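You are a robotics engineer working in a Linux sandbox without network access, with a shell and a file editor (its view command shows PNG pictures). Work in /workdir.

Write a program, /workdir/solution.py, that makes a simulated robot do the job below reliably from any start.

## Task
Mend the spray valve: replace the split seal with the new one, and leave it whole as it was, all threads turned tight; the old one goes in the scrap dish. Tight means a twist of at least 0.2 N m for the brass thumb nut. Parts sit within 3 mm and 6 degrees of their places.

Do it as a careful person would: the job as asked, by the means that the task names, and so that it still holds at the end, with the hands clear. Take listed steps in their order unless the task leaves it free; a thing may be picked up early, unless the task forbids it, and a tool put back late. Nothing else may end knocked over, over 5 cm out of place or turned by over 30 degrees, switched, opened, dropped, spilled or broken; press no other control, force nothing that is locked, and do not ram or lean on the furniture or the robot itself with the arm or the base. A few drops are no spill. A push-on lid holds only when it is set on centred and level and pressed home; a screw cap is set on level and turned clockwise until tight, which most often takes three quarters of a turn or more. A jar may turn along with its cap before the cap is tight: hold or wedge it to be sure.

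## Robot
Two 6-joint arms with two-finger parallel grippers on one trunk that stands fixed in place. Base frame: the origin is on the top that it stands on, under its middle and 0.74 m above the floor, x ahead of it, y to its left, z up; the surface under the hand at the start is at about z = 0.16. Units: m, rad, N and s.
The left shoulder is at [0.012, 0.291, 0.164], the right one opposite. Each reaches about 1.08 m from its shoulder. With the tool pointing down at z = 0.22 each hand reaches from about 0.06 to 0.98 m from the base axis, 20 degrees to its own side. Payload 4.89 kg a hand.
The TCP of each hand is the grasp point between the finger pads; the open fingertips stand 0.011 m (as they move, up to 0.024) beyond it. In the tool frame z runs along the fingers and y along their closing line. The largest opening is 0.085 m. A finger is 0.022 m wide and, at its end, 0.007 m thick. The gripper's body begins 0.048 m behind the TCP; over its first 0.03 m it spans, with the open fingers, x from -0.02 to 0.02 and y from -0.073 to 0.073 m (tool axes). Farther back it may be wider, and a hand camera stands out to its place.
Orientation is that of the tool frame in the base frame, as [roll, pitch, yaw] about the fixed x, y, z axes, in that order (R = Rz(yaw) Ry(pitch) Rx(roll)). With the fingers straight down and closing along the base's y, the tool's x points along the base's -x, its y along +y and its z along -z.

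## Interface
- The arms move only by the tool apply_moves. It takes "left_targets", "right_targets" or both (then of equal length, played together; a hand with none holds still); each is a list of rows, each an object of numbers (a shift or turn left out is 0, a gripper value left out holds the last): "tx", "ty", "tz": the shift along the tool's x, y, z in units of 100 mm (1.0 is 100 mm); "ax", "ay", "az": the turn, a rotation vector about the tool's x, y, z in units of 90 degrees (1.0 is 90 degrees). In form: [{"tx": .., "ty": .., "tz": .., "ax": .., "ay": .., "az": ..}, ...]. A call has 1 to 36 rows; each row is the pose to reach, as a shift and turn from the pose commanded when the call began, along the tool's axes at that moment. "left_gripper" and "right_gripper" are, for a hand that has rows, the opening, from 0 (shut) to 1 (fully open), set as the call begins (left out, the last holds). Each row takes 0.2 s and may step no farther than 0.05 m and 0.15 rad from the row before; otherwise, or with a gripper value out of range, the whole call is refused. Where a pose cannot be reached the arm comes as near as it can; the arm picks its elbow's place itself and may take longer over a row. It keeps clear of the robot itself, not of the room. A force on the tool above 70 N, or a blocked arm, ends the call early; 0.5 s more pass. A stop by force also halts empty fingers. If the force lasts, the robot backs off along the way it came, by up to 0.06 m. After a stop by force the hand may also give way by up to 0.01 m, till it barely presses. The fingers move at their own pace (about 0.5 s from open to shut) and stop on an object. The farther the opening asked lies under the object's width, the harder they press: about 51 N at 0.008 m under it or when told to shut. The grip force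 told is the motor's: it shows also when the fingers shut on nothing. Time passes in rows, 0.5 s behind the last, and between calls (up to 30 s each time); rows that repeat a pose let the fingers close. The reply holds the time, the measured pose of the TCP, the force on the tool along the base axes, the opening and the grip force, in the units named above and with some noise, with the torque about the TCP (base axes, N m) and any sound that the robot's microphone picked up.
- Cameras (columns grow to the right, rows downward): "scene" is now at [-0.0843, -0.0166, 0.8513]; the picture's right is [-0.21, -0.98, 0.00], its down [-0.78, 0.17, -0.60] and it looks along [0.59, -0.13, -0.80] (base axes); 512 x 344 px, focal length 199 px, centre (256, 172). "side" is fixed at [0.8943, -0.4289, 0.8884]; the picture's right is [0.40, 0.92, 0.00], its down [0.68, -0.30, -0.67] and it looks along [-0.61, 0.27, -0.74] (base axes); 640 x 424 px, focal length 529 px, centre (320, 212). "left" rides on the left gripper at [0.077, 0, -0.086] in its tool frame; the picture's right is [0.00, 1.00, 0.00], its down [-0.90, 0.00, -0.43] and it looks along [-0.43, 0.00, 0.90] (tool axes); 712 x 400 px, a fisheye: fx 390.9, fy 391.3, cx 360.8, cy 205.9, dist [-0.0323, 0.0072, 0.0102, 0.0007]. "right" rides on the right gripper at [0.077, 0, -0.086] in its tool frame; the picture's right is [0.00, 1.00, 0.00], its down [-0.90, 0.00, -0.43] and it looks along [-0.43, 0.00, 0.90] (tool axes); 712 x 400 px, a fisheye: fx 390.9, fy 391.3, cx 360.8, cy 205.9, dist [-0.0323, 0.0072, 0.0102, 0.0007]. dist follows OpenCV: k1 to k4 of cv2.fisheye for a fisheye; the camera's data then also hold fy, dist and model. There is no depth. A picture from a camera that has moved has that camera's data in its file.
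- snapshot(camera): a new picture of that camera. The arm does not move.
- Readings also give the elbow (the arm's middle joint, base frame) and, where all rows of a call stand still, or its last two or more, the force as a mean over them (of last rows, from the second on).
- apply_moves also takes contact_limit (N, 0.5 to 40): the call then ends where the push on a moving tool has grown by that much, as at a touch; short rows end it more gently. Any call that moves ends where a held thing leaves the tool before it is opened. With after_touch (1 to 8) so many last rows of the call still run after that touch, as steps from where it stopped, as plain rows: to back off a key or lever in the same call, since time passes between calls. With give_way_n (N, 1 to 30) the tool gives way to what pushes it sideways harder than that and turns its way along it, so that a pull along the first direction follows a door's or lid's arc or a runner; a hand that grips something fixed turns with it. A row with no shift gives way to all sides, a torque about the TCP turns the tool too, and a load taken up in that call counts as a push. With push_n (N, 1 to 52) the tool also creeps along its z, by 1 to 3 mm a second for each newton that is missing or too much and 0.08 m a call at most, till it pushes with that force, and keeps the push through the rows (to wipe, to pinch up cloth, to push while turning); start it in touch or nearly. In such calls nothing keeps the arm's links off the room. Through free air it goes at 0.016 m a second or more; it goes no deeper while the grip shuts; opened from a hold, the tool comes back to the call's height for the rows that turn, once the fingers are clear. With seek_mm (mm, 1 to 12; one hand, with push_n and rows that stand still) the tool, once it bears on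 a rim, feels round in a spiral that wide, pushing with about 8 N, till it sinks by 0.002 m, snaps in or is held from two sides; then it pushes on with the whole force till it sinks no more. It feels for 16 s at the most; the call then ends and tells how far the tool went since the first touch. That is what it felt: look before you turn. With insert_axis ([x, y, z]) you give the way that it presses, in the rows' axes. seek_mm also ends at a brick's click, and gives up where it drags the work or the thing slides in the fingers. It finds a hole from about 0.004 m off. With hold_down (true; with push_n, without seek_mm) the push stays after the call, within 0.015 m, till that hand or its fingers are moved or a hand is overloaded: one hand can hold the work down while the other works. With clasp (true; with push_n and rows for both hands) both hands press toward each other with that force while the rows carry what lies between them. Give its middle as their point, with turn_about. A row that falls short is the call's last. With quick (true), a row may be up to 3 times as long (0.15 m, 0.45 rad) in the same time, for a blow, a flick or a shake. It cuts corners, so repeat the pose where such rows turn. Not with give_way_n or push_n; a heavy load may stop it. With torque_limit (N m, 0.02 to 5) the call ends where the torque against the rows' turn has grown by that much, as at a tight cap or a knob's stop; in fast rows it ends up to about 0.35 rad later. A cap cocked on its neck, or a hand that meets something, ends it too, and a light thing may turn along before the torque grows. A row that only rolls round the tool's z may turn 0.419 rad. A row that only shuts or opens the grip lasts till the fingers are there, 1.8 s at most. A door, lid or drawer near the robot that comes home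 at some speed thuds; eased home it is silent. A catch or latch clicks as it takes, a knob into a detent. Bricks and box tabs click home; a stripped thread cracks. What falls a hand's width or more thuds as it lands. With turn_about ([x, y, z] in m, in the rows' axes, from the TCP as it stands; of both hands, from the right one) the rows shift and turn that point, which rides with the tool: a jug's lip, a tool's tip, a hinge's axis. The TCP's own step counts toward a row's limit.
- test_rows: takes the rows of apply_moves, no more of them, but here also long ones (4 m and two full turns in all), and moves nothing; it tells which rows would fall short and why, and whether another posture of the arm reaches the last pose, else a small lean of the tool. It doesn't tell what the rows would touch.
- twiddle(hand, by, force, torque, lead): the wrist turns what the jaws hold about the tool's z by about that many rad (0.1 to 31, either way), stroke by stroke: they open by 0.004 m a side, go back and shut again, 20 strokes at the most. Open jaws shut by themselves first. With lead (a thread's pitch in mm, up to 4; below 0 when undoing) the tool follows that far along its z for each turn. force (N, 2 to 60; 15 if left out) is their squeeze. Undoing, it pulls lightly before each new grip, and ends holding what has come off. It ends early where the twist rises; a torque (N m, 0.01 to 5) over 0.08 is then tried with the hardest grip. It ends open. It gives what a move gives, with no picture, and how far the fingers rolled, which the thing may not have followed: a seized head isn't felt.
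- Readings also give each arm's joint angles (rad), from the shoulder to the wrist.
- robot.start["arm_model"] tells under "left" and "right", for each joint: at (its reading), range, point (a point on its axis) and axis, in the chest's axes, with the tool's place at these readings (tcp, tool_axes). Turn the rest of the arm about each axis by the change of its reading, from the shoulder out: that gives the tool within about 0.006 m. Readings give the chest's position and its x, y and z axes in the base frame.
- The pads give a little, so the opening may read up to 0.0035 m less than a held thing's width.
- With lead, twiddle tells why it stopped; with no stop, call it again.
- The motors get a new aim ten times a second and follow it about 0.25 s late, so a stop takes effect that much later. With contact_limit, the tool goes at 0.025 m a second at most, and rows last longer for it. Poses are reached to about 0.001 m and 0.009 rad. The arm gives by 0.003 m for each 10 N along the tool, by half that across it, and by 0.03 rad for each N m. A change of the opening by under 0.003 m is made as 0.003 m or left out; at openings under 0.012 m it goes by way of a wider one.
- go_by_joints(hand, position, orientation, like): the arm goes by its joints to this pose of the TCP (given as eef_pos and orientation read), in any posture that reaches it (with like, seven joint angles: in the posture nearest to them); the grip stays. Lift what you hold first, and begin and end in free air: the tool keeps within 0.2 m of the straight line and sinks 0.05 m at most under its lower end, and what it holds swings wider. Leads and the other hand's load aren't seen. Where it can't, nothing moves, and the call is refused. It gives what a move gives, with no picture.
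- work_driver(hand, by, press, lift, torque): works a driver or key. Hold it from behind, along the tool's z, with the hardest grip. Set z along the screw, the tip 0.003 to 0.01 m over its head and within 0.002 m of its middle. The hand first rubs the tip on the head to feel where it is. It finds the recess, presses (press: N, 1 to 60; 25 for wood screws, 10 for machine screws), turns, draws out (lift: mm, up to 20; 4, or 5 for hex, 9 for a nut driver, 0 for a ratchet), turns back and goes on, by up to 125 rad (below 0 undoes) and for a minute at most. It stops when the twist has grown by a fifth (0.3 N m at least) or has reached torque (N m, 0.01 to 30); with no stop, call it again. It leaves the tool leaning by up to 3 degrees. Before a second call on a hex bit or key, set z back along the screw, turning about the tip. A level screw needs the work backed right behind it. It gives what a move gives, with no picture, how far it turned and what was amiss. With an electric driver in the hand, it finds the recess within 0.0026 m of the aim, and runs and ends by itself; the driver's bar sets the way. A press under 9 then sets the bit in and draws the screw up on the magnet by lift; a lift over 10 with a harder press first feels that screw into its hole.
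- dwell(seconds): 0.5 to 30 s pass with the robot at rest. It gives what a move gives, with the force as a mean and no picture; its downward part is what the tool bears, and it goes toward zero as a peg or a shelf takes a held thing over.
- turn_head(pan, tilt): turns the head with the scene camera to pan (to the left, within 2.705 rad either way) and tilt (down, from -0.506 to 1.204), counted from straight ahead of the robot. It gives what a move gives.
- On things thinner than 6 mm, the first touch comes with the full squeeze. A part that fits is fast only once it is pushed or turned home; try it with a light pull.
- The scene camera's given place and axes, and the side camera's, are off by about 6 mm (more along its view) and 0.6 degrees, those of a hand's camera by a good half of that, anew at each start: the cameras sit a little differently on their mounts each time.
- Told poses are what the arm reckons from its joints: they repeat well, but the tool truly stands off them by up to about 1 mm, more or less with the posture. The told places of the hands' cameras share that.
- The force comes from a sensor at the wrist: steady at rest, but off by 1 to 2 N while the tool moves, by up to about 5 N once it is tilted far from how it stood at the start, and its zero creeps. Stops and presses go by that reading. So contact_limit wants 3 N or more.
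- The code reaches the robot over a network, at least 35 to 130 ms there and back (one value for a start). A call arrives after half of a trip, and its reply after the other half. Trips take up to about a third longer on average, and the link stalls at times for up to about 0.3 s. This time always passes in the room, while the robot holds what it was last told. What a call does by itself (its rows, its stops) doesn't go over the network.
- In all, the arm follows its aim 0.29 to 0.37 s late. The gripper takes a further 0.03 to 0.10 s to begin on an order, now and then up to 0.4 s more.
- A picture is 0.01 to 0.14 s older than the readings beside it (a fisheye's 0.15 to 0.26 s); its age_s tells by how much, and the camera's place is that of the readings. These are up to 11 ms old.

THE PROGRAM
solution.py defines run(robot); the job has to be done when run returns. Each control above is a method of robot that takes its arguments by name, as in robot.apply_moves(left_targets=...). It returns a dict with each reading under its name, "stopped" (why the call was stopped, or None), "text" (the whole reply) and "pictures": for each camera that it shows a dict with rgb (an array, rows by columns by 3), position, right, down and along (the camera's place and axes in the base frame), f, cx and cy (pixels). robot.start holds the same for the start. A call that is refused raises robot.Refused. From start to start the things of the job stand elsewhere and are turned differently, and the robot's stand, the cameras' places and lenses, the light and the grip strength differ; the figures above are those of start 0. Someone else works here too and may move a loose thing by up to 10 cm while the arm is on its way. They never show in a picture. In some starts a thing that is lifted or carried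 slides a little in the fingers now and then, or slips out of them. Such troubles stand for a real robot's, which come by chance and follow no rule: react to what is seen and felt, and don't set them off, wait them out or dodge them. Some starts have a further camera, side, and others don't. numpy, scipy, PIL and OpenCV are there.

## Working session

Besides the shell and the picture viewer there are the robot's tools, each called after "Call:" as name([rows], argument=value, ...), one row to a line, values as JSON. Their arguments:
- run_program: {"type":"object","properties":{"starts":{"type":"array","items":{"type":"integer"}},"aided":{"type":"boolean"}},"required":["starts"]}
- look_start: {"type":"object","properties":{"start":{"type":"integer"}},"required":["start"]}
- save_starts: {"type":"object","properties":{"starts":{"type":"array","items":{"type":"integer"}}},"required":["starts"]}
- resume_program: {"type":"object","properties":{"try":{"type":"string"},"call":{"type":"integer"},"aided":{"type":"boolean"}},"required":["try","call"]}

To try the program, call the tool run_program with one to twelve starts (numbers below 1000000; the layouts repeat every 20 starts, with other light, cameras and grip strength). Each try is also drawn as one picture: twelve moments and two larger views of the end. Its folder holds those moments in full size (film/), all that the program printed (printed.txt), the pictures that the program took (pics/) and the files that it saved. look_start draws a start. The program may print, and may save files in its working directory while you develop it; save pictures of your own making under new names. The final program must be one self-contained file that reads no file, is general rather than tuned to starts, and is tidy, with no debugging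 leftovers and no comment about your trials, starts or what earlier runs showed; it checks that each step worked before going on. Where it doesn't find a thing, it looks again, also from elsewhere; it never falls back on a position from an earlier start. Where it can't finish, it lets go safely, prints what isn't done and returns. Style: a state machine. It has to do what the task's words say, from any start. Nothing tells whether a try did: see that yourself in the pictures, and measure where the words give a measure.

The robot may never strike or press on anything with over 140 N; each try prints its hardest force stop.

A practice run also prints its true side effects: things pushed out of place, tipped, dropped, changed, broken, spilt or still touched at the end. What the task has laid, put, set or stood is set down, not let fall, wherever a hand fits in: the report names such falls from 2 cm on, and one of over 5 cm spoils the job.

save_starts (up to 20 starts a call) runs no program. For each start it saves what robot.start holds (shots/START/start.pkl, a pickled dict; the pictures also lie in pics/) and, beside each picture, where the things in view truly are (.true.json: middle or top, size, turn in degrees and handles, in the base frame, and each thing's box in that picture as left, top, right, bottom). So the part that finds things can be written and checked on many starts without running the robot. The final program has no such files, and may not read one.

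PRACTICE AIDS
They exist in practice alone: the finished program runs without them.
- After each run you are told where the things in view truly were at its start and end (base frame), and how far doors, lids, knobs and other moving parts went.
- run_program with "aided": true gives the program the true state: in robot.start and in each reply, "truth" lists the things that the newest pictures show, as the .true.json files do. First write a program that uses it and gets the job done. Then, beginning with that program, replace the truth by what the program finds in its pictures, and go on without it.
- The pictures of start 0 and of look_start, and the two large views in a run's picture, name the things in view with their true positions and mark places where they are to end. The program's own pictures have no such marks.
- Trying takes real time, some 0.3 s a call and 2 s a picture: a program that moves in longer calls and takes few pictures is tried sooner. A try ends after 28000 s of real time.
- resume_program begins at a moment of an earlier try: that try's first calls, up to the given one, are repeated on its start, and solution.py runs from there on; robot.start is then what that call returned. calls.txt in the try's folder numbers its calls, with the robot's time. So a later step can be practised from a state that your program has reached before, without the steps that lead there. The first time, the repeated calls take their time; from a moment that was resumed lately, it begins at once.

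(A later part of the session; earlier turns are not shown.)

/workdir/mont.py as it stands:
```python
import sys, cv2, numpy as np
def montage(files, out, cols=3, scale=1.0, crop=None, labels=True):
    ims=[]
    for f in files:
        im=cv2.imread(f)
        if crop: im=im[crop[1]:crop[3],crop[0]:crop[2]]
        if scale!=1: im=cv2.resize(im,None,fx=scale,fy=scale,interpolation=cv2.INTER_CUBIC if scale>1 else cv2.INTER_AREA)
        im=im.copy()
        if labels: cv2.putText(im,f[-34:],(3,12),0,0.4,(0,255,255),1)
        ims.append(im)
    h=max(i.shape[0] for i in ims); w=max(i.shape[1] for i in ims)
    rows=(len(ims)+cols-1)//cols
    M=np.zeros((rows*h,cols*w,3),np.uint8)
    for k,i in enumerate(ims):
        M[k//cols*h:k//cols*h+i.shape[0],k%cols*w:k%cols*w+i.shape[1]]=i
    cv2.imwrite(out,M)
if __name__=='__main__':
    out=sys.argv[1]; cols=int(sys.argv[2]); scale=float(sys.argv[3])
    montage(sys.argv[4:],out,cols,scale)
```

View /workdir/v/a.png

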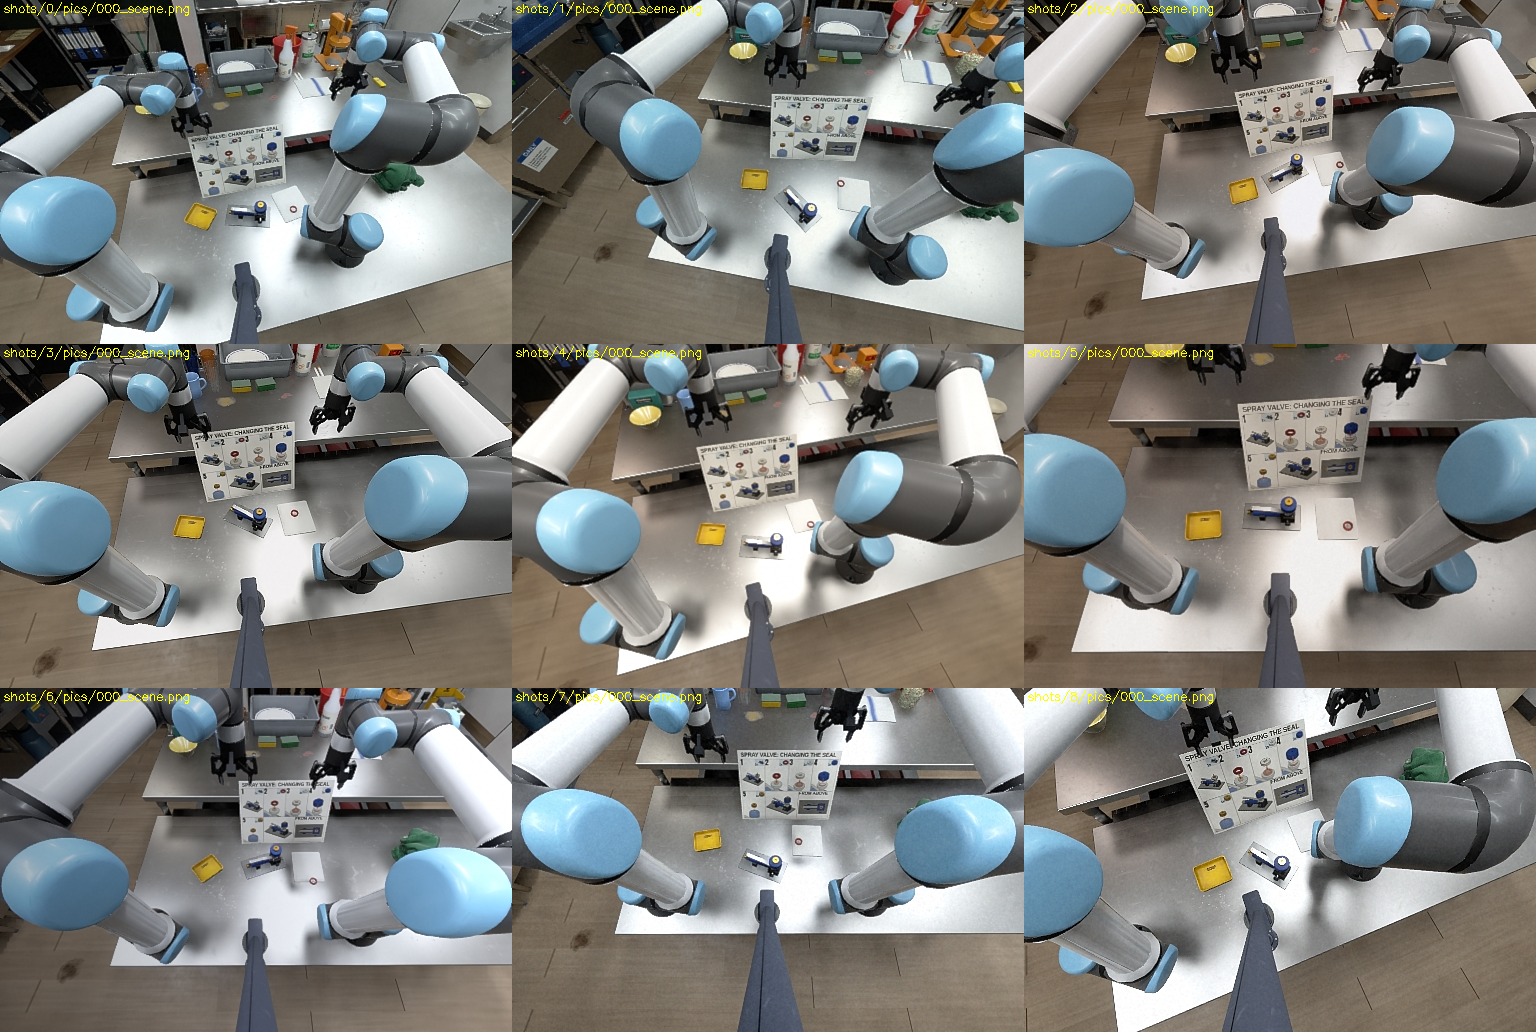

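View /workdir/v/b.png

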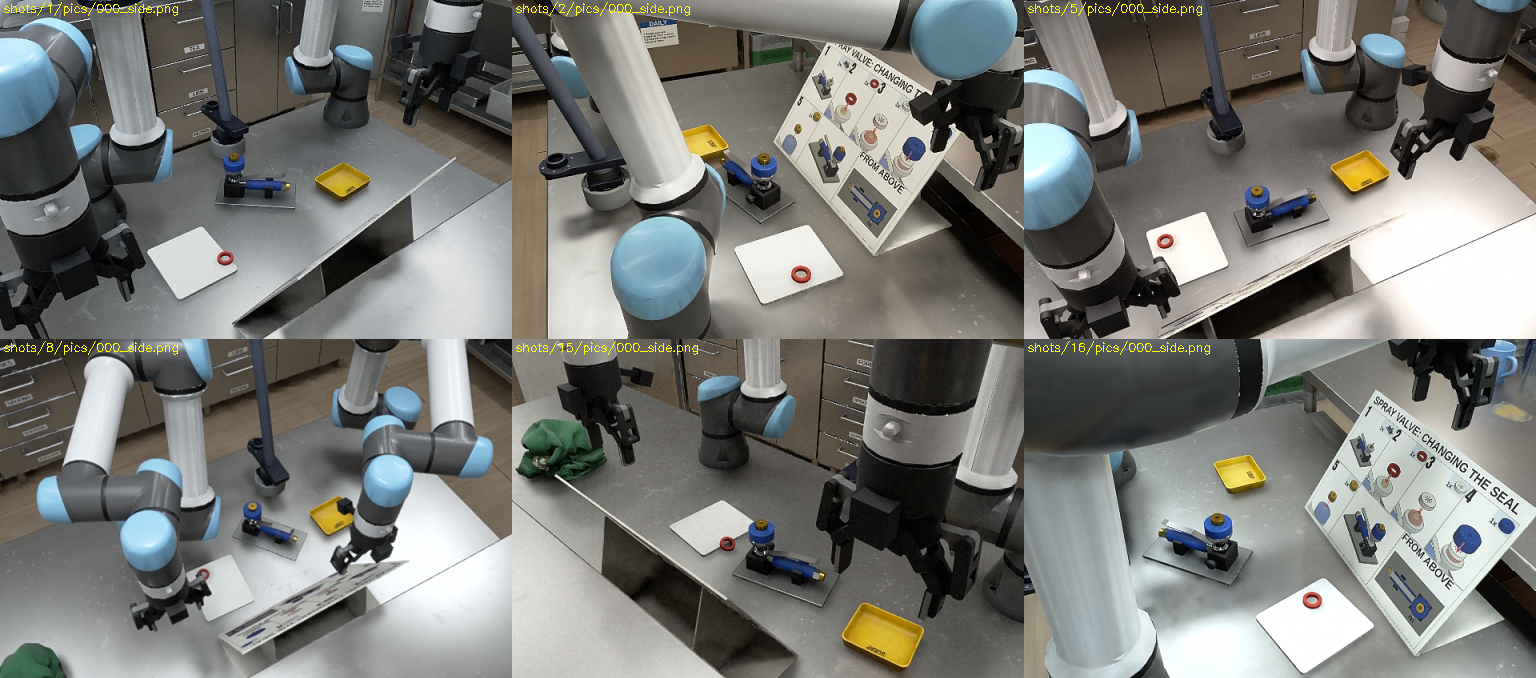

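```bash
cd /workdir; cat > base.py <<'E'
import numpy as np, cv2, pickle
from scipy.spatial.transform import Rotation as Rot

def down(yaw=0.0, pitch=0.0):
    """tool straight down, turned by yaw about vertical; yaw=0: camera toward robot. pitch>0: fingers point forward"""
    return Rot.from_euler('z', yaw) * Rot.from_euler('y', -pitch) * Rot.from_euler('xyz', [np.pi, 0, np.pi])

class Arm:
    def __init__(s, robot, hand):
        s.robot, s.hand = robot, hand
        s.last = robot.start
        s.sync(robot.start)
    def sync(s, r):
        s.last = r
        s.p = np.array(r[s.hand+'_eef_pos'], float)
        s.R = Rot.from_euler('xyz', r[s.hand+'_orientation'])
    def rows(s, way, step=0.04, turn=0.13):
        out=[]; p,R=s.p,s.R
        for (p1,R1) in way:
            p1=np.array(p1,float); R1=R if R1 is None else R1
            rv=(R.inv()*R1).as_rotvec()
            n=max(1,int(np.ceil(max(np.linalg.norm(p1-p)/step,np.linalg.norm(rv)/turn))))
            for k in range(1,n+1):
                out.append((p+(p1-p)*k/n,R*Rot.from_rotvec(rv*k/n)))
            p,R=p1,R1
        return out
    def enc(s, poses):
        rows=[]
        for p,R in poses:
            t=s.R.inv().apply(p-s.p)*10; a=(s.R.inv()*R).as_rotvec()/(np.pi/2)
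            rows.append(dict(tx=float(t[0]),ty=float(t[1]),tz=float(t[2]),ax=float(a[0]),ay=float(a[1]),az=float(a[2])))
        return rows
    def go(s, p, R=None, grip=None, step=0.04, hold=0, **kw):
        poses=s.rows([(p,R)],step)
        poses+= [poses[-1]]*hold
        while poses:
            n=min(len(poses),20)
            part,poses=poses[:n],poses[n:]
            a={s.hand+'_targets':s.enc(part)}
            if grip is not None: a[s.hand+'_gripper']=float(np.clip(grip/0.085,0,1))
            r=s.robot.apply_moves(**a,**kw)
            if r['stopped']:
                print('STOPPED',r['text']); s.sync(r); return r
            s.last=r; s.p,s.R=part[-1]
        return r
    def say(s,tag=''):
        r=s.last;h=s.hand
        print(tag,'t',r['t'],'cmd',np.round(s.p,4),'pos',r[h+'_eef_pos'],r[h+'_orientation'],'F',r[h+'_contact_force'],'T',r[h+'_wrist_torque'],'w',r[h+'_grip_width'],r[h+'_grip_force'],'q',r[h+'_joint angles'], 'stop',r['stopped'])
E
cat > body.py <<'E'
def run(robot):
    L=Arm(robot,'left'); R=Arm(robot,'right')
    r=L.go([0.5,0.2,0.38],down()); print(r['text']); print(r.keys(), list(r['pictures']))
    r=L.go([0.3,0.1,0.38],down()); L.say()
    r=L.go([0.33,0.02,0.25],down(0,0.5)); L.say(); r=robot.snapshot(camera='left'); print(r['text'])
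    r=L.go([0.33,-0.16,0.25],down(0,0.5)); L.say(); robot.snapshot(camera='left')
    r=L.go([0.42,-0.16,0.24],down(0,0.5)); L.say(); robot.snapshot(camera='left')
    r=L.go([0.42,-0.05,0.24],down(0,0.5)); L.say(); robot.snapshot(camera='left')
    r=L.go([0.271,-0.115,0.25],down()); L.say(); robot.snapshot(camera='left')
    r=L.go([0.271,-0.115,0.16],down()); L.say(); robot.snapshot(camera='left')
    r=L.go([0.25,-0.115,0.15],down(0,0.6)); L.say(); robot.snapshot(camera='left')
    r=L.go([0.23,-0.115,0.12],down(0,0.7)); L.say(); robot.snapshot(camera='left')
    robot.snapshot(camera='side');robot.snapshot(camera='scene')
E
cat base.py body.py > solution.py
```

```text
(no output)
```

Call:
run_program(starts=[0], aided=true)

```text
start 0: the program ran to its end; ended at 16 s after 20 calls; force stops 0; side effects: none; picture: runs/002_start0/film.png
truly, at the start (base frame, m): clamped spray valve middle [0.287, -0.062, 0.059], turned -106.0 degrees; new seal middle [0.27, -0.272, 0.013], turned 149.0 degrees; spray face middle [0.271, -0.115, 0.1], turned -106.0 degrees; brass thumb nut middle [0.271, -0.115, 0.117], turned -106.0 degrees; spv scrap top [0.326, 0.146, 0.004], turned -123.0 degrees; spray valve leaflet middle [0.519, -0.076, 0.133], turned -90.0 degrees; scrap dish middle [0.326, 0.146, 0.013], turned -123.0 degrees
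truly, at the end (base frame, m): clamped spray valve middle [0.287, -0.062, 0.059], turned -106.0 degrees; new seal middle [0.27, -0.272, 0.013], turned 149.0 degrees; spray face middle [0.271, -0.115, 0.1], turned -106.0 degrees; brass thumb nut middle [0.271, -0.115, 0.117], turned -106.0 degrees; spv scrap top [0.326, 0.146, 0.004], turned -123.0 degrees; spares board middle [0.306, -0.274, 0.004], turned -81.0 degrees; spray valve leaflet middle [0.519, -0.076, 0.133], turned -90.0 degrees; scrap dish middle [0.326, 0.146, 0.013], turned -123.0 degrees

right_elbow: [0.089, -0.4277, 0.588]
left joints allow a turn about the tool's z of: [3.142, -2.793]
chest position: [-0.0002, 0.0, 0.1641]
chest axes: [[1.0, 0.0001, 0.0], [-0.0001, 1.0, 0.0], [0.0, 0.0, 1.0]]
head pan, tilt: [-0.216, 0.927]
dict_keys(['stopped', 'text', 't', 'left_eef_pos', 'left_orientation', 'left_contact_force', 'left_wrist_torque', 'left_grip_width', 'left_grip_force', 'left_joint angles', 'left_elbow', 'right_eef_pos', 'right_orientation', 'right_contact_force', 'right_wrist_torque', 'right_grip_width', 'right_grip_force', 'right_joint angles', 'right_elbow', "left joints allow a turn about the tool's z of", 'chest position', 'chest axes', 'head pan, tilt', 'truth', 'pictures']) []
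 t 3.4 cmd [0.3  0.1  0.38] pos [0.2996, 0.1009, 0.38] [3.14, 0.003, 3.142] F [0.7, -0.2, -0.2] T [0.04, 0.13, 0.01] w 0.0852 0.1 q [0.586, -0.271, 0.0, 1.717, 1.45, 1.574, 0.586] stop None
 t 4.9 cmd [0.33 0.02 0.25] pos [0.3293, 0.0204, 0.2504] [3.138, 0.496, -3.138] F [0.9, 0.2, -0.2] T [-0.02, 0.1, -0.01] w 0.0852 0.1 q [0.887, -0.11, 0.0, 2.087, 2.302, 1.951, 0.827] stop None
taken
 t 6.7 cmd [ 0.33 -0.16  0.25] pos [0.3298, -0.16, 0.2497] [3.136, 0.496, -3.14] F [1.0, 0.5, -0.6] T [-0.03, 0.1, -0.04] w 0.0852 0.1 q [1.086, 0.288, 0.0, 1.628, 2.155, 2.009, 1.037] stop None
 t 8.1 cmd [ 0.42 -0.16  0.24] pos [0.42, -0.1594, 0.2398] [3.138, 0.494, -3.14] F [0.5, 0.9, -1.1] T [-0.09, -0.01, -0.05] w 0.0852 0.2 q [0.956, 0.368, 0.0, 1.56, 2.225, 1.972, 0.899] stop None
 t 9.4 cmd [ 0.42 -0.05  0.24] pos [0.4201, -0.0496, 0.2401] [-3.136, 0.499, -3.14] F [0.5, 0.2, -1.3] T [-0.02, -0.03, -0.01] w 0.0852 0.0 q [0.834, 0.147, 0.0, 1.862, 2.363, 1.93, 0.77] stop None
 t 11.2 cmd [ 0.271 -0.115  0.25 ] pos [0.2705, -0.1151, 0.2502] [3.138, 0.003, -3.139] F [0.0, 0.0, 0.1] T [0.03, 0.03, -0.01] w 0.0852 0.0 q [0.963, 0.185, 0.0, 1.616, 1.799, 1.576, 0.965] stop None
 t 12.6 cmd [ 0.271 -0.115  0.16 ] pos [0.2713, -0.1146, 0.1603] [3.138, 0.002, -3.139] F [-0.2, -0.1, 0.5] T [0.03, -0.03, 0.02] w 0.0852 0.0 q [0.96, 0.257, 0.0, 1.772, 2.025, 1.574, 0.962] stop None
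 t 14.4 cmd [ 0.25  -0.115  0.15 ] pos [0.2497, -0.1148, 0.1498] [3.14, 0.599, -3.14] F [1.0, 0.6, -1.0] T [-0.04, 0.05, -0.03] w 0.0852 0.0 q [1.22, 0.281, 0.0, 1.965, 2.473, 2.129, 1.155] stop None
 t 15.4 cmd [ 0.23  -0.115  0.12 ] pos [0.2302, -0.1151, 0.1202] [-3.138, 0.7, -3.136] F [1.1, 0.9, -1.0] T [-0.07, 0.04, -0.05] w 0.0852 0.1 q [1.292, 0.353, 0.0, 2.014, 2.595, 2.238, 1.216] stop None
```

```bash
cd /workdir; ls -R runs/002_start0; cat runs/002_start0/calls.txt | cut -c1-200; head -30 runs/002_start0/printed.txt; python3 mont.py v/a.png 2 1 $(ls runs/002_start0/pics/*left.png | head -8)
```

```text
runs/002_start0:
calls.txt
film
film.png
pics
printed.txt
solution.py

runs/002_start0/film:
00_0s.png
01_0s.png
02_7s.png
03_7s.png
04_7s.png
05_13s.png
06_13s.png
07_16s.png
08_16s.png
09_16s.png
10_16s.png
11_16s.png

runs/002_start0/pics:
000_left.json
000_left.png
000_right.json
000_right.png
000_scene.json
000_scene.png
000_side.json
000_side.png
004_left.json
004_left.png
007_left.json
007_left.png
009_left.json
009_left.png
011_left.json
011_left.png
013_left.json
013_left.png
016_left.json
016_left.png
018_left.json
018_left.png
020_left.json
020_left.png
021_side.json
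021_side.png
022_scene.json
022_scene.png
1 1.5 s apply_moves
2 3.4 s apply_moves
3 4.9 s apply_moves
4 5.0 s snapshot
5 6.7 s apply_moves
6 6.8 s snapshot
7 8.1 s apply_moves
8 8.1 s snapshot
9 9.4 s apply_moves
10 9.5 s snapshot
11 11.2 s apply_moves
12 11.3 s snapshot
13 12.6 s apply_moves
14 12.7 s snapshot
15 14.4 s apply_moves
16 14.5 s snapshot
17 15.4 s apply_moves
18 15.4 s snapshot
19 15.6 s snapshot
20 15.6 s snapshot
t: 1.5
left_eef_pos: [0.4999, 0.2008, 0.3798]
left_orientation: [-3.138, 0.003, -3.141]
left_contact_force: [0.5, -0.2, 0.1]
left_wrist_torque: [0.06, 0.08, -0.01]
left_grip_width: 0.0852
left_grip_force: 0.0
left_joint angles: [0.185, -0.044, 0.0, 1.531, 1.491, 1.567, 0.185]
left_elbow: [0.0401, 0.417, 0.589]
right_eef_pos: [0.5825, -0.5517, 0.3558]
right_orientation: [3.14, 0.001, 3.141]
right_contact_force: [-0.1, 0.0, -0.1]
right_wrist_torque: [0.01, -0.01, -0.01]
right_grip_width: 0.0852
right_grip_force: 0.0
right_joint angles: [-0.501, 0.07, 0.0, 1.475, 1.546, 1.567, -0.501]
right_elbow: [0.089, -0.4277, 0.588]
left joints allow a turn about the tool's z of: [3.142, -2.793]
chest position: [-0.0002, 0.0, 0.1641]
chest axes: [[1.0, 0.0001, 0.0], [-0.0001, 1.0, 0.0], [0.0, 0.0, 1.0]]
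head pan, tilt: [-0.216, 0.927]
dict_keys(['stopped', 'text', 't', 'left_eef_pos', 'left_orientation', 'left_contact_force', 'left_wrist_torque', 'left_grip_width', 'left_grip_force', 'left_joint angles', 'left_elbow', 'right_eef_pos', 'right_orientation', 'right_contact_force', 'right_wrist_torque', 'right_grip_width', 'right_grip_force', 'right_joint angles', 'right_elbow', "left joints allow a turn about the tool's z of", 'chest position', 'chest axes', 'head pan, tilt', 'truth', 'pictures']) []
 t 3.4 cmd [0.3  0.1  0.38] pos [0.2996, 0.1009, 0.38] [3.14, 0.003, 3.142] F [0.7, -0.2, -0.2] T [0.04, 0.13, 0.01] w 0.0852 0.1 q [0.586, -0.271, 0.0, 1.717, 1.45, 1.574, 0.586] stop None
 t 4.9 cmd [0.33 0.02 0.25] pos [0.3293, 0.0204, 0.2504] [3.138, 0.496, -3.138] F [0.9, 0.2, -0.2] T [-0.02, 0.1, -0.01] w 0.0852 0.1 q [0.887, -0.11, 0.0, 2.087, 2.302, 1.951, 0.827] stop None
taken
 t 6.7 cmd [ 0.33 -0.16  0.25] pos [0.3298, -0.16, 0.2497] [3.136, 0.496, -3.14] F [1.0, 0.5, -0.6] T [-0.03, 0.1, -0.04] w 0.0852 0.1 q [1.086, 0.288, 0.0, 1.628, 2.155, 2.009, 1.037] stop None
 t 8.1 cmd [ 0.42 -0.16  0.24] pos [0.42, -0.1594, 0.2398] [3.138, 0.494, -3.14] F [0.5, 0.9, -1.1] T [-0.09, -0.01, -0.05] w 0.0852 0.2 q [0.956, 0.368, 0.0, 1.56, 2.225, 1.972, 0.899] stop None
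 t 9.4 cmd [ 0.42 -0.05  0.24] pos [0.4201, -0.0496, 0.2401] [-3.136, 0.499, -3.14] F [0.5, 0.2, -1.3] T [-0.02, -0.03, -0.01] w 0.0852 0.0 q [0.834, 0.147, 0.0, 1.862, 2.363, 1.93, 0.77] stop None
 t 11.2 cmd [ 0.271 -0.115  0.25 ] pos [0.2705, -0.1151, 0.2502] [3.138, 0.003, -3.139] F [0.0, 0.0, 0.1] T [0.03, 0.03, -0.01] w 0.0852 0.0 q [0.963, 0.185, 0.0, 1.616, 1.799, 1.576, 0.965] stop None
 t 12.6 cmd [ 0.271 -0.115  0.16 ] pos [0.2713, -0.1146, 0.1603] [3.138, 0.002, -3.139] F [-0.2, -0.1, 0.5] T [0.03, -0.03, 0.02] w 0.0852 0.0 q [0.96, 0.257, 0.0, 1.772, 2.025, 1.574, 0.962] stop None
```

View /workdir/v/a.png

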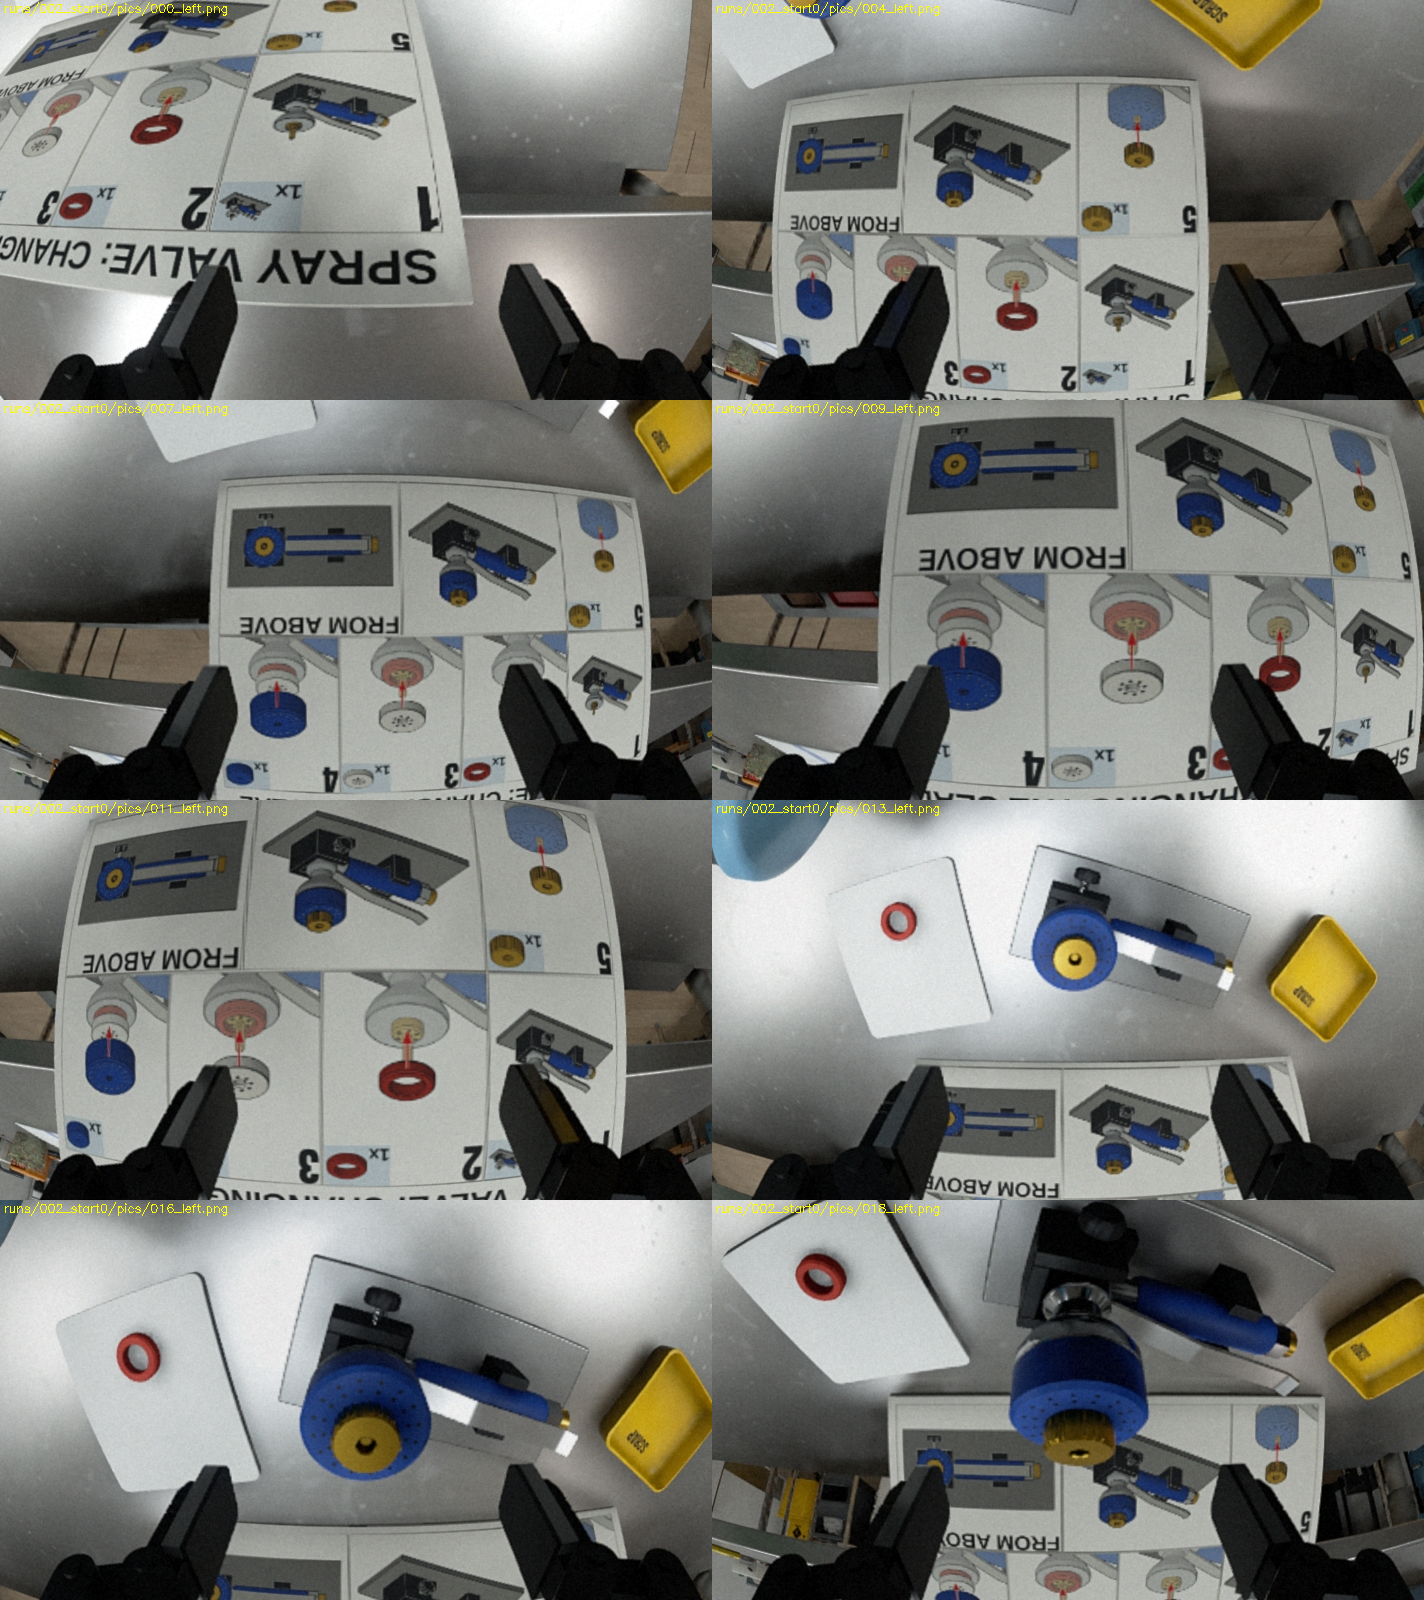

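```bash
cd /workdir; python3 -c "
import cv2,numpy as np
a=cv2.imread('runs/002_start0/pics/011_left.png')[160:400,50:630]
b=cv2.imread('runs/002_start0/pics/009_left.png')[160:400,130:710]
c=cv2.imread('shots/0/pics/000_left.png')[0:240,0:580]
M=np.vstack([cv2.rotate(x,cv2.ROTATE_180) for x in (a,b,c)])
cv2.imwrite('v/a.png',cv2.resize(M,None,fx=2.2,fy=2.2,interpolation=cv2.INTER_CUBIC))
"
```

```text
(no output)
```

View /workdir/v/a.png

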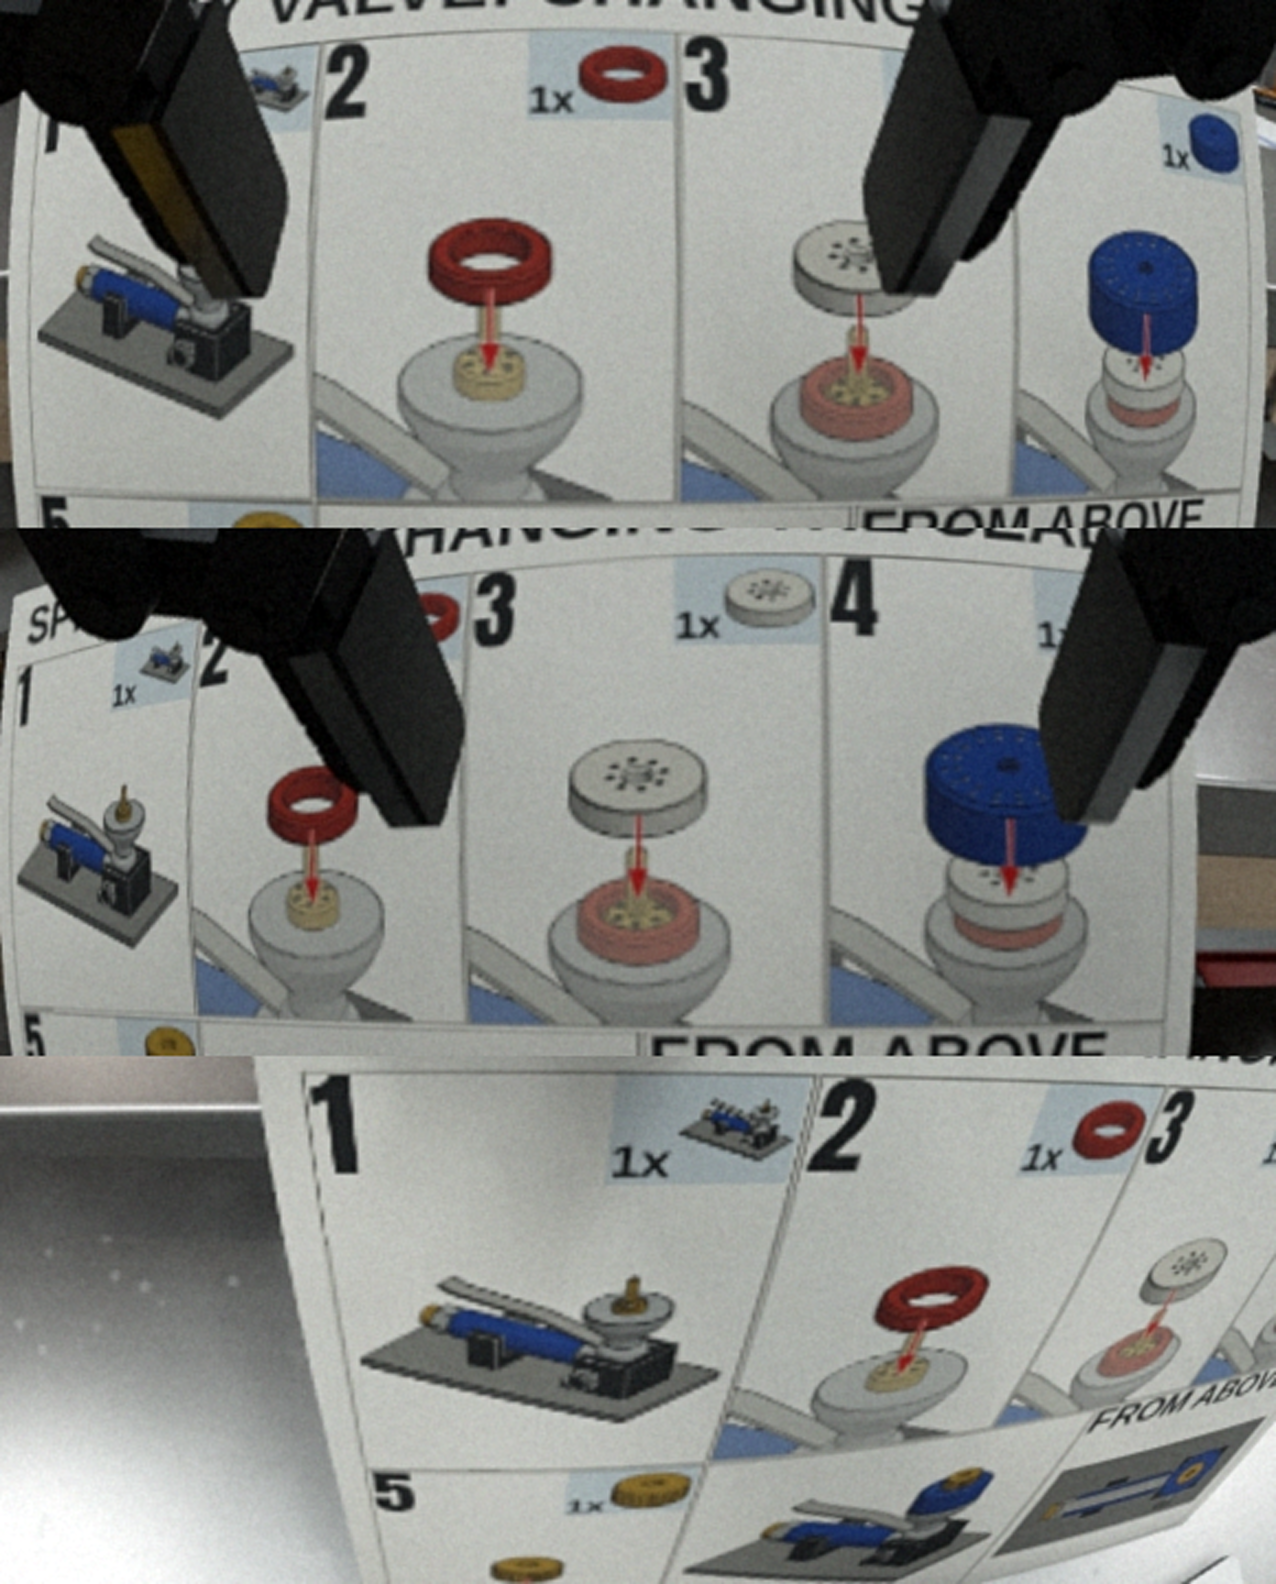

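```bash
cd /workdir; cat >> base.py <<'E'

def tip(w):
    return 0.011+np.sqrt(0.0571**2-(0.03706-(0.085-w)/2)**2)-0.04346
def truth(r,show=True):
    T={t['name']:t for t in r.get('truth',[])}
    if show:
        for n,t in T.items():
            if n not in ('spray valve leaflet','spv scrap','green t-shirt','scrap dish','spares board'): print('    ',n,{k:v for k,v in t.items() if k not in('name','box')})
    return T
def brief(r,h='left'):
    return ' | '.join(l for l in r['text'].split('\n') if not l.startswith(('right_' if h=='left' else 'left_','chest','head',h+'_elbow')))
E
cat > body.py <<'E'
def run(robot):
    L=Arm(robot,'left'); R=Arm(robot,'right')
    T=truth(robot.start)
    x,y,_=T['brass thumb nut']['centre']
    L.go([0.5,0.1,0.38],down())
    L.go([x,y,0.38],down())
    L.go([x,y,0.17],down(),grip=0.04,hold=2); L.say()
    truth(robot.snapshot(camera='left'))
    r=L.go([x,y,0.1135+tip(0.026)],down(),hold=3); L.say()
    truth(robot.snapshot(camera='left'))
    r=L.go(L.p,grip=0.022,hold=5); print(brief(r))
    truth(robot.snapshot(camera='left'))
    for k in range(4):
        r=robot.twiddle(hand='left',by=-12.5,force=30,lead=-1.0,torque=1.0); print(brief(r)); L.sync(r)
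        truth(robot.snapshot(camera='left'))
        if r['left_grip_force']>5: break
    r=L.go(L.p+[0,0,0.03],hold=2); print(brief(r))
    truth(robot.snapshot(camera='left'))
    robot.snapshot(camera='side')
E
cat base.py body.py > solution.py
```

```text
(no output)
```

Call:
run_program(starts=[0], aided=true)

```text
start 0: the program ran to its end; ended at 271 s after 19 calls; force stops 0; side effects: none; picture: runs/003_start0/film.png
truly, at the start (base frame, m): clamped spray valve middle [0.287, -0.062, 0.059], turned -106.0 degrees; new seal middle [0.27, -0.272, 0.013], turned 149.0 degrees; spray face middle [0.271, -0.115, 0.1], turned -106.0 degrees; brass thumb nut middle [0.271, -0.115, 0.117], turned -106.0 degrees; spv scrap top [0.326, 0.146, 0.004], turned -123.0 degrees; spray valve leaflet middle [0.519, -0.076, 0.133], turned -90.0 degrees; scrap dish middle [0.326, 0.146, 0.013], turned -123.0 degrees
truly, at the end (base frame, m): clamped spray valve middle [0.285, -0.062, 0.059], turned -107.0 degrees; new seal middle [0.27, -0.272, 0.013], turned 149.0 degrees; spray face middle [0.27, -0.115, 0.101], turned -105.0 degrees; brass thumb nut middle [0.27, -0.115, 0.123], turned -7.0 degrees; spv scrap top [0.326, 0.146, 0.004], turned -123.0 degrees; spares board middle [0.306, -0.274, 0.004], turned -81.0 degrees; spray valve leaflet middle [0.519, -0.076, 0.133], turned -90.0 degrees; scrap dish middle [0.326, 0.146, 0.013], turned -123.0 degrees
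.958, 0.262, 0.0, 1.813, 2.096, 1.564, 0.77] | fingers rolled: -12.497 | strokes: 6
     clamped spray valve {'centre': [0.286, -0.062, 0.059], 'size': [0.2, 0.1, 0.118], 'yaw': -107.0, 'tilt': 0, 'foot_top_z': [0.0, 0.119]}
     new seal {'centre': [0.27, -0.272, 0.013], 'size': [0.035, 0.033, 0.009], 'yaw': 149.0, 'tilt': 0, 'foot_top_z': [0.008, 0.017]}
     spray face {'centre': [0.27, -0.115, 0.101], 'size': [0.052, 0.052, 0.02], 'yaw': -105.0, 'tilt': 0, 'foot_top_z': [0.091, 0.111]}
     brass thumb nut {'centre': [0.27, -0.115, 0.123], 'size': [0.026, 0.025, 0.012], 'yaw': -119.0, 'tilt': 0, 'foot_top_z': [0.117, 0.129]}
t: 269.3 | left_eef_pos: [0.2704, -0.1148, 0.1463] | left_orientation: [-3.128, 0.016, 2.878] | left_contact_force: [0.2, -0.2, 0.0] | left_mean force: [0.32, -0.25, 0.06] | left_wrist_torque: [0.05, 0.03, -0.01] | left_grip_width: 0.0372 | left_grip_force: 0.0 | left_joint angles: [0.96, 0.262, 0.0, 1.81, 2.093, 1.571, 0.696] | fingers rolled: -12.497 | strokes: 6
     clamped spray valve {'centre': [0.285, -0.062, 0.059], 'size': [0.2, 0.1, 0.118], 'yaw': -107.0, 'tilt': 0, 'foot_top_z': [0.0, 0.119]}
     new seal {'centre': [0.27, -0.272, 0.013], 'size': [0.035, 0.033, 0.009], 'yaw': 149.0, 'tilt': 0, 'foot_top_z': [0.008, 0.017]}
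     spray face {'centre': [0.27, -0.115, 0.101], 'size': [0.052, 0.052, 0.02], 'yaw': -105.0, 'tilt': 0, 'foot_top_z': [0.091, 0.111]}
     brass thumb nut {'centre': [0.27, -0.115, 0.123], 'size': [0.026, 0.025, 0.012], 'yaw': -7.0, 'tilt': 0, 'foot_top_z': [0.117, 0.129]}
t: 270.7 | left_eef_pos: [0.2702, -0.1147, 0.1762] | left_orientation: [-3.128, 0.016, 2.878] | left_contact_force: [0.2, 0.1, -0.9] | left_mean force: [0.04, 0.18, -0.41] | left_wrist_torque: [0.0, 0.02, 0.0] | left_grip_width: 0.0372 | left_grip_force: 0.1 | left_joint angles: [0.96, 0.229, 0.0, 1.766, 2.018, 1.571, 0.696] | left joints allow a turn about the tool's z of: [3.665, -2.269]
     clamped spray valve {'centre': [0.285, -0.062, 0.059], 'size': [0.2, 0.1, 0.118], 'yaw': -107.0, 'tilt': 0, 'foot_top_z': [0.0, 0.119]}
     new seal {'centre': [0.27, -0.272, 0.013], 'size': [0.035, 0.033, 0.009], 'yaw': 149.0, 'tilt': 0, 'foot_top_z': [0.008, 0.017]}
     spray face {'centre': [0.27, -0.115, 0.101], 'size': [0.052, 0.052, 0.02], 'yaw': -105.0, 'tilt': 0, 'foot_top_z': [0.091, 0.111]}
     brass thumb nut {'centre': [0.27, -0.115, 0.123], 'size': [0.026, 0.025, 0.012], 'yaw': -7.0, 'tilt': 0, 'foot_top_z': [0.117, 0.129]}
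```

```bash
cd /workdir; grep -v "new seal" runs/003_start0/printed.txt | cut -c1-480;  cat runs/003_start0/calls.txt; python3 mont.py v/a.png 2 1 $(ls runs/003_start0/pics/*left.png | tail -8)
```

```text
     clamped spray valve {'centre': [0.287, -0.062, 0.059], 'size': [0.2, 0.1, 0.118], 'yaw': -106.0, 'tilt': 0, 'foot_top_z': [0.0, 0.119]}
     spray face {'centre': [0.271, -0.115, 0.1], 'size': [0.052, 0.052, 0.02], 'yaw': -106.0, 'tilt': 0, 'foot_top_z': [0.09, 0.111]}
     brass thumb nut {'centre': [0.271, -0.115, 0.117], 'size': [0.026, 0.025, 0.012], 'yaw': -106.0, 'tilt': 0, 'foot_top_z': [0.111, 0.123]}
 t 5.9 cmd [ 0.271 -0.115  0.17 ] pos [0.2706, -0.115, 0.1701] [3.142, 0.002, 3.141] F [-0.3, 0.3, 0.1] T [-0.01, -0.02, 0.02] w 0.0401 0.2 q [0.962, 0.244, 0.0, 1.759, 2.005, 1.573, 0.962] stop None
     clamped spray valve {'centre': [0.287, -0.062, 0.059], 'size': [0.2, 0.1, 0.118], 'yaw': -106.0, 'tilt': 0, 'foot_top_z': [0.0, 0.119]}
     spray face {'centre': [0.271, -0.115, 0.1], 'size': [0.052, 0.052, 0.02], 'yaw': -106.0, 'tilt': 0, 'foot_top_z': [0.09, 0.111]}
     brass thumb nut {'centre': [0.271, -0.115, 0.117], 'size': [0.026, 0.025, 0.012], 'yaw': -106.0, 'tilt': 0, 'foot_top_z': [0.111, 0.123]}
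 t 7.5 cmd [ 0.271  -0.115   0.1376] pos [0.2709, -0.1144, 0.138] [3.142, 0.002, 3.141] F [0.0, 0.0, 0.2] T [0.02, 0.01, 0.02] w 0.0401 0.1 q [0.96, 0.279, 0.0, 1.806, 2.086, 1.573, 0.96] stop None
     clamped spray valve {'centre': [0.287, -0.062, 0.059], 'size': [0.2, 0.1, 0.118], 'yaw': -106.0, 'tilt': 0, 'foot_top_z': [0.0, 0.119]}
     spray face {'centre': [0.271, -0.115, 0.1], 'size': [0.052, 0.052, 0.02], 'yaw': -106.0, 'tilt': 0, 'foot_top_z': [0.09, 0.111]}
     brass thumb nut {'centre': [0.271, -0.115, 0.117], 'size': [0.026, 0.025, 0.012], 'yaw': -106.0, 'tilt': 0, 'foot_top_z': [0.111, 0.123]}
t: 9.7 | left_eef_pos: [0.271, -0.1149, 0.1384] | left_orientation: [-3.138, 0.002, 3.142] | left_contact_force: [-0.7, 0.0, 2.9] | left_mean force: [-0.56, -0.68, 2.23] | left_wrist_torque: [0.04, -0.04, 0.01] | left_grip_width: 0.0247 | left_grip_force: 19.2 | left_joint angles: [0.96, 0.279, 0.0, 1.806, 2.089, 1.569, 0.96] | left joints allow a turn about the tool's z of: [4.014, -2.094]
     clamped spray valve {'centre': [0.286, -0.062, 0.059], 'size': [0.2, 0.1, 0.118], 'yaw': -106.0, 'tilt': 0, 'foot_top_z': [0.0, 0.119]}
     spray face {'centre': [0.271, -0.115, 0.1], 'size': [0.052, 0.052, 0.02], 'yaw': -106.0, 'tilt': 0, 'foot_top_z': [0.09, 0.111]}
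     brass thumb nut {'centre': [0.271, -0.115, 0.117], 'size': [0.026, 0.025, 0.012], 'yaw': -106.0, 'tilt': 0, 'foot_top_z': [0.111, 0.123]}
t: 72.0 | left_eef_pos: [0.2708, -0.1149, 0.1405] | left_orientation: [-3.129, 0.0, 3.082] | left_contact_force: [-0.3, -0.2, 0.3] | left_mean force: [-0.34, -0.14, 0.23] | left_wrist_torque: [0.06, -0.02, 0.01] | left_grip_width: 0.0377 | left_grip_force: 0.0 | left_joint angles: [0.956, 0.272, 0.0, 1.81, 2.093, 1.564, 0.897] | fingers rolled: -12.497 | strokes: 6
     clamped spray valve {'centre': [0.286, -0.062, 0.059], 'size': [0.2, 0.1, 0.118], 'yaw': -106.0, 'tilt': 0, 'foot_top_z': [0.0, 0.119]}
     spray face {'centre': [0.271, -0.115, 0.101], 'size': [0.052, 0.052, 0.02], 'yaw': -104.0, 'tilt': 0, 'foot_top_z': [0.091, 0.111]}
     brass thumb nut {'centre': [0.271, -0.115, 0.119], 'size': [0.026, 0.025, 0.012], 'yaw': -111.0, 'tilt': 0, 'foot_top_z': [0.113, 0.125]}
t: 134.8 | left_eef_pos: [0.2705, -0.115, 0.1422] | left_orientation: [-3.133, 0.002, 3.02] | left_contact_force: [0.2, 0.0, 0.3] | left_mean force: [0.23, -0.12, 0.24] | left_wrist_torque: [0.02, 0.03, 0.0] | left_grip_width: 0.0377 | left_grip_force: 0.0 | left_joint angles: [0.958, 0.272, 0.0, 1.805, 2.084, 1.567, 0.836] | fingers rolled: -12.497 | strokes: 6
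     clamped spray valve {'centre': [0.286, -0.062, 0.059], 'size': [0.2, 0.1, 0.118], 'yaw': -107.0, 'tilt': 0, 'foot_top_z': [0.0, 0.119]}
     spray face {'centre': [0.27, -0.115, 0.101], 'size': [0.052, 0.052, 0.02], 'yaw': -105.0, 'tilt': 0, 'foot_top_z': [0.091, 0.111]}
     brass thumb nut {'centre': [0.27, -0.115, 0.121], 'size': [0.026, 0.025, 0.012], 'yaw': -115.0, 'tilt': 0, 'foot_top_z': [0.115, 0.127]}
t: 196.9 | left_eef_pos: [0.27, -0.1146, 0.1447] | left_orientation: [-3.123, 0.011, 2.953] | left_contact_force: [0.5, 0.1, 0.4] | left_mean force: [0.46, 0.07, 0.41] | left_wrist_torque: [0.0, 0.09, 0.0] | left_grip_width: 0.0377 | left_grip_force: 0.0 | left_joint angles: [0.958, 0.262, 0.0, 1.813, 2.096, 1.564, 0.77] | fingers rolled: -12.497 | strokes: 6
     clamped spray valve {'centre': [0.286, -0.062, 0.059], 'size': [0.2, 0.1, 0.118], 'yaw': -107.0, 'tilt': 0, 'foot_top_z': [0.0, 0.119]}
     spray face {'centre': [0.27, -0.115, 0.101], 'size': [0.052, 0.052, 0.02], 'yaw': -105.0, 'tilt': 0, 'foot_top_z': [0.091, 0.111]}
     brass thumb nut {'centre': [0.27, -0.115, 0.123], 'size': [0.026, 0.025, 0.012], 'yaw': -119.0, 'tilt': 0, 'foot_top_z': [0.117, 0.129]}
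t: 269.3 | left_eef_pos: [0.2704, -0.1148, 0.1463] | left_orientation: [-3.128, 0.016, 2.878] | left_contact_force: [0.2, -0.2, 0.0] | left_mean force: [0.32, -0.25, 0.06] | left_wrist_torque: [0.05, 0.03, -0.01] | left_grip_width: 0.0372 | left_grip_force: 0.0 | left_joint angles: [0.96, 0.262, 0.0, 1.81, 2.093, 1.571, 0.696] | fingers rolled: -12.497 | strokes: 6
     clamped spray valve {'centre': [0.285, -0.062, 0.059], 'size': [0.2, 0.1, 0.118], 'yaw': -107.0, 'tilt': 0, 'foot_top_z': [0.0, 0.119]}
     spray face {'centre': [0.27, -0.115, 0.101], 'size': [0.052, 0.052, 0.02], 'yaw': -105.0, 'tilt': 0, 'foot_top_z': [0.091, 0.111]}
     brass thumb nut {'centre': [0.27, -0.115, 0.123], 'size': [0.026, 0.025, 0.012], 'yaw': -7.0, 'tilt': 0, 'foot_top_z': [0.117, 0.129]}
t: 270.7 | left_eef_pos: [0.2702, -0.1147, 0.1762] | left_orientation: [-3.128, 0.016, 2.878] | left_contact_force: [0.2, 0.1, -0.9] | left_mean force: [0.04, 0.18, -0.41] | left_wrist_torque: [0.0, 0.02, 0.0] | left_grip_width: 0.0372 | left_grip_force: 0.1 | left_joint angles: [0.96, 0.229, 0.0, 1.766, 2.018, 1.571, 0.696] | left joints allow a turn about the tool's z of: [3.665, -2.269]
     clamped spray valve {'centre': [0.285, -0.062, 0.059], 'size': [0.2, 0.1, 0.118], 'yaw': -107.0, 'tilt': 0, 'foot_top_z': [0.0, 0.119]}
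     spray face {'centre': [0.27, -0.115, 0.101], 'size': [0.052, 0.052, 0.02], 'yaw': -105.0, 'tilt': 0, 'foot_top_z': [0.091, 0.111]}
     brass thumb nut {'centre': [0.27, -0.115, 0.123], 'size': [0.026, 0.025, 0.012], 'yaw': -7.0, 'tilt': 0, 'foot_top_z': [0.117, 0.129]}
1 1.3 s apply_moves
2 3.6 s apply_moves
3 5.9 s apply_moves
4 6.0 s snapshot
5 7.5 s apply_moves
6 7.6 s snapshot
7 9.7 s apply_moves
8 9.8 s snapshot
9 72.0 s twiddle
10 72.0 s snapshot
11 134.8 s twiddle
12 134.8 s snapshot
13 196.9 s twiddle
14 197.0 s snapshot
15 269.3 s twiddle
16 269.4 s snapshot
17 270.7 s apply_moves
18 270.8 s snapshot
19 270.9 s snapshot
```

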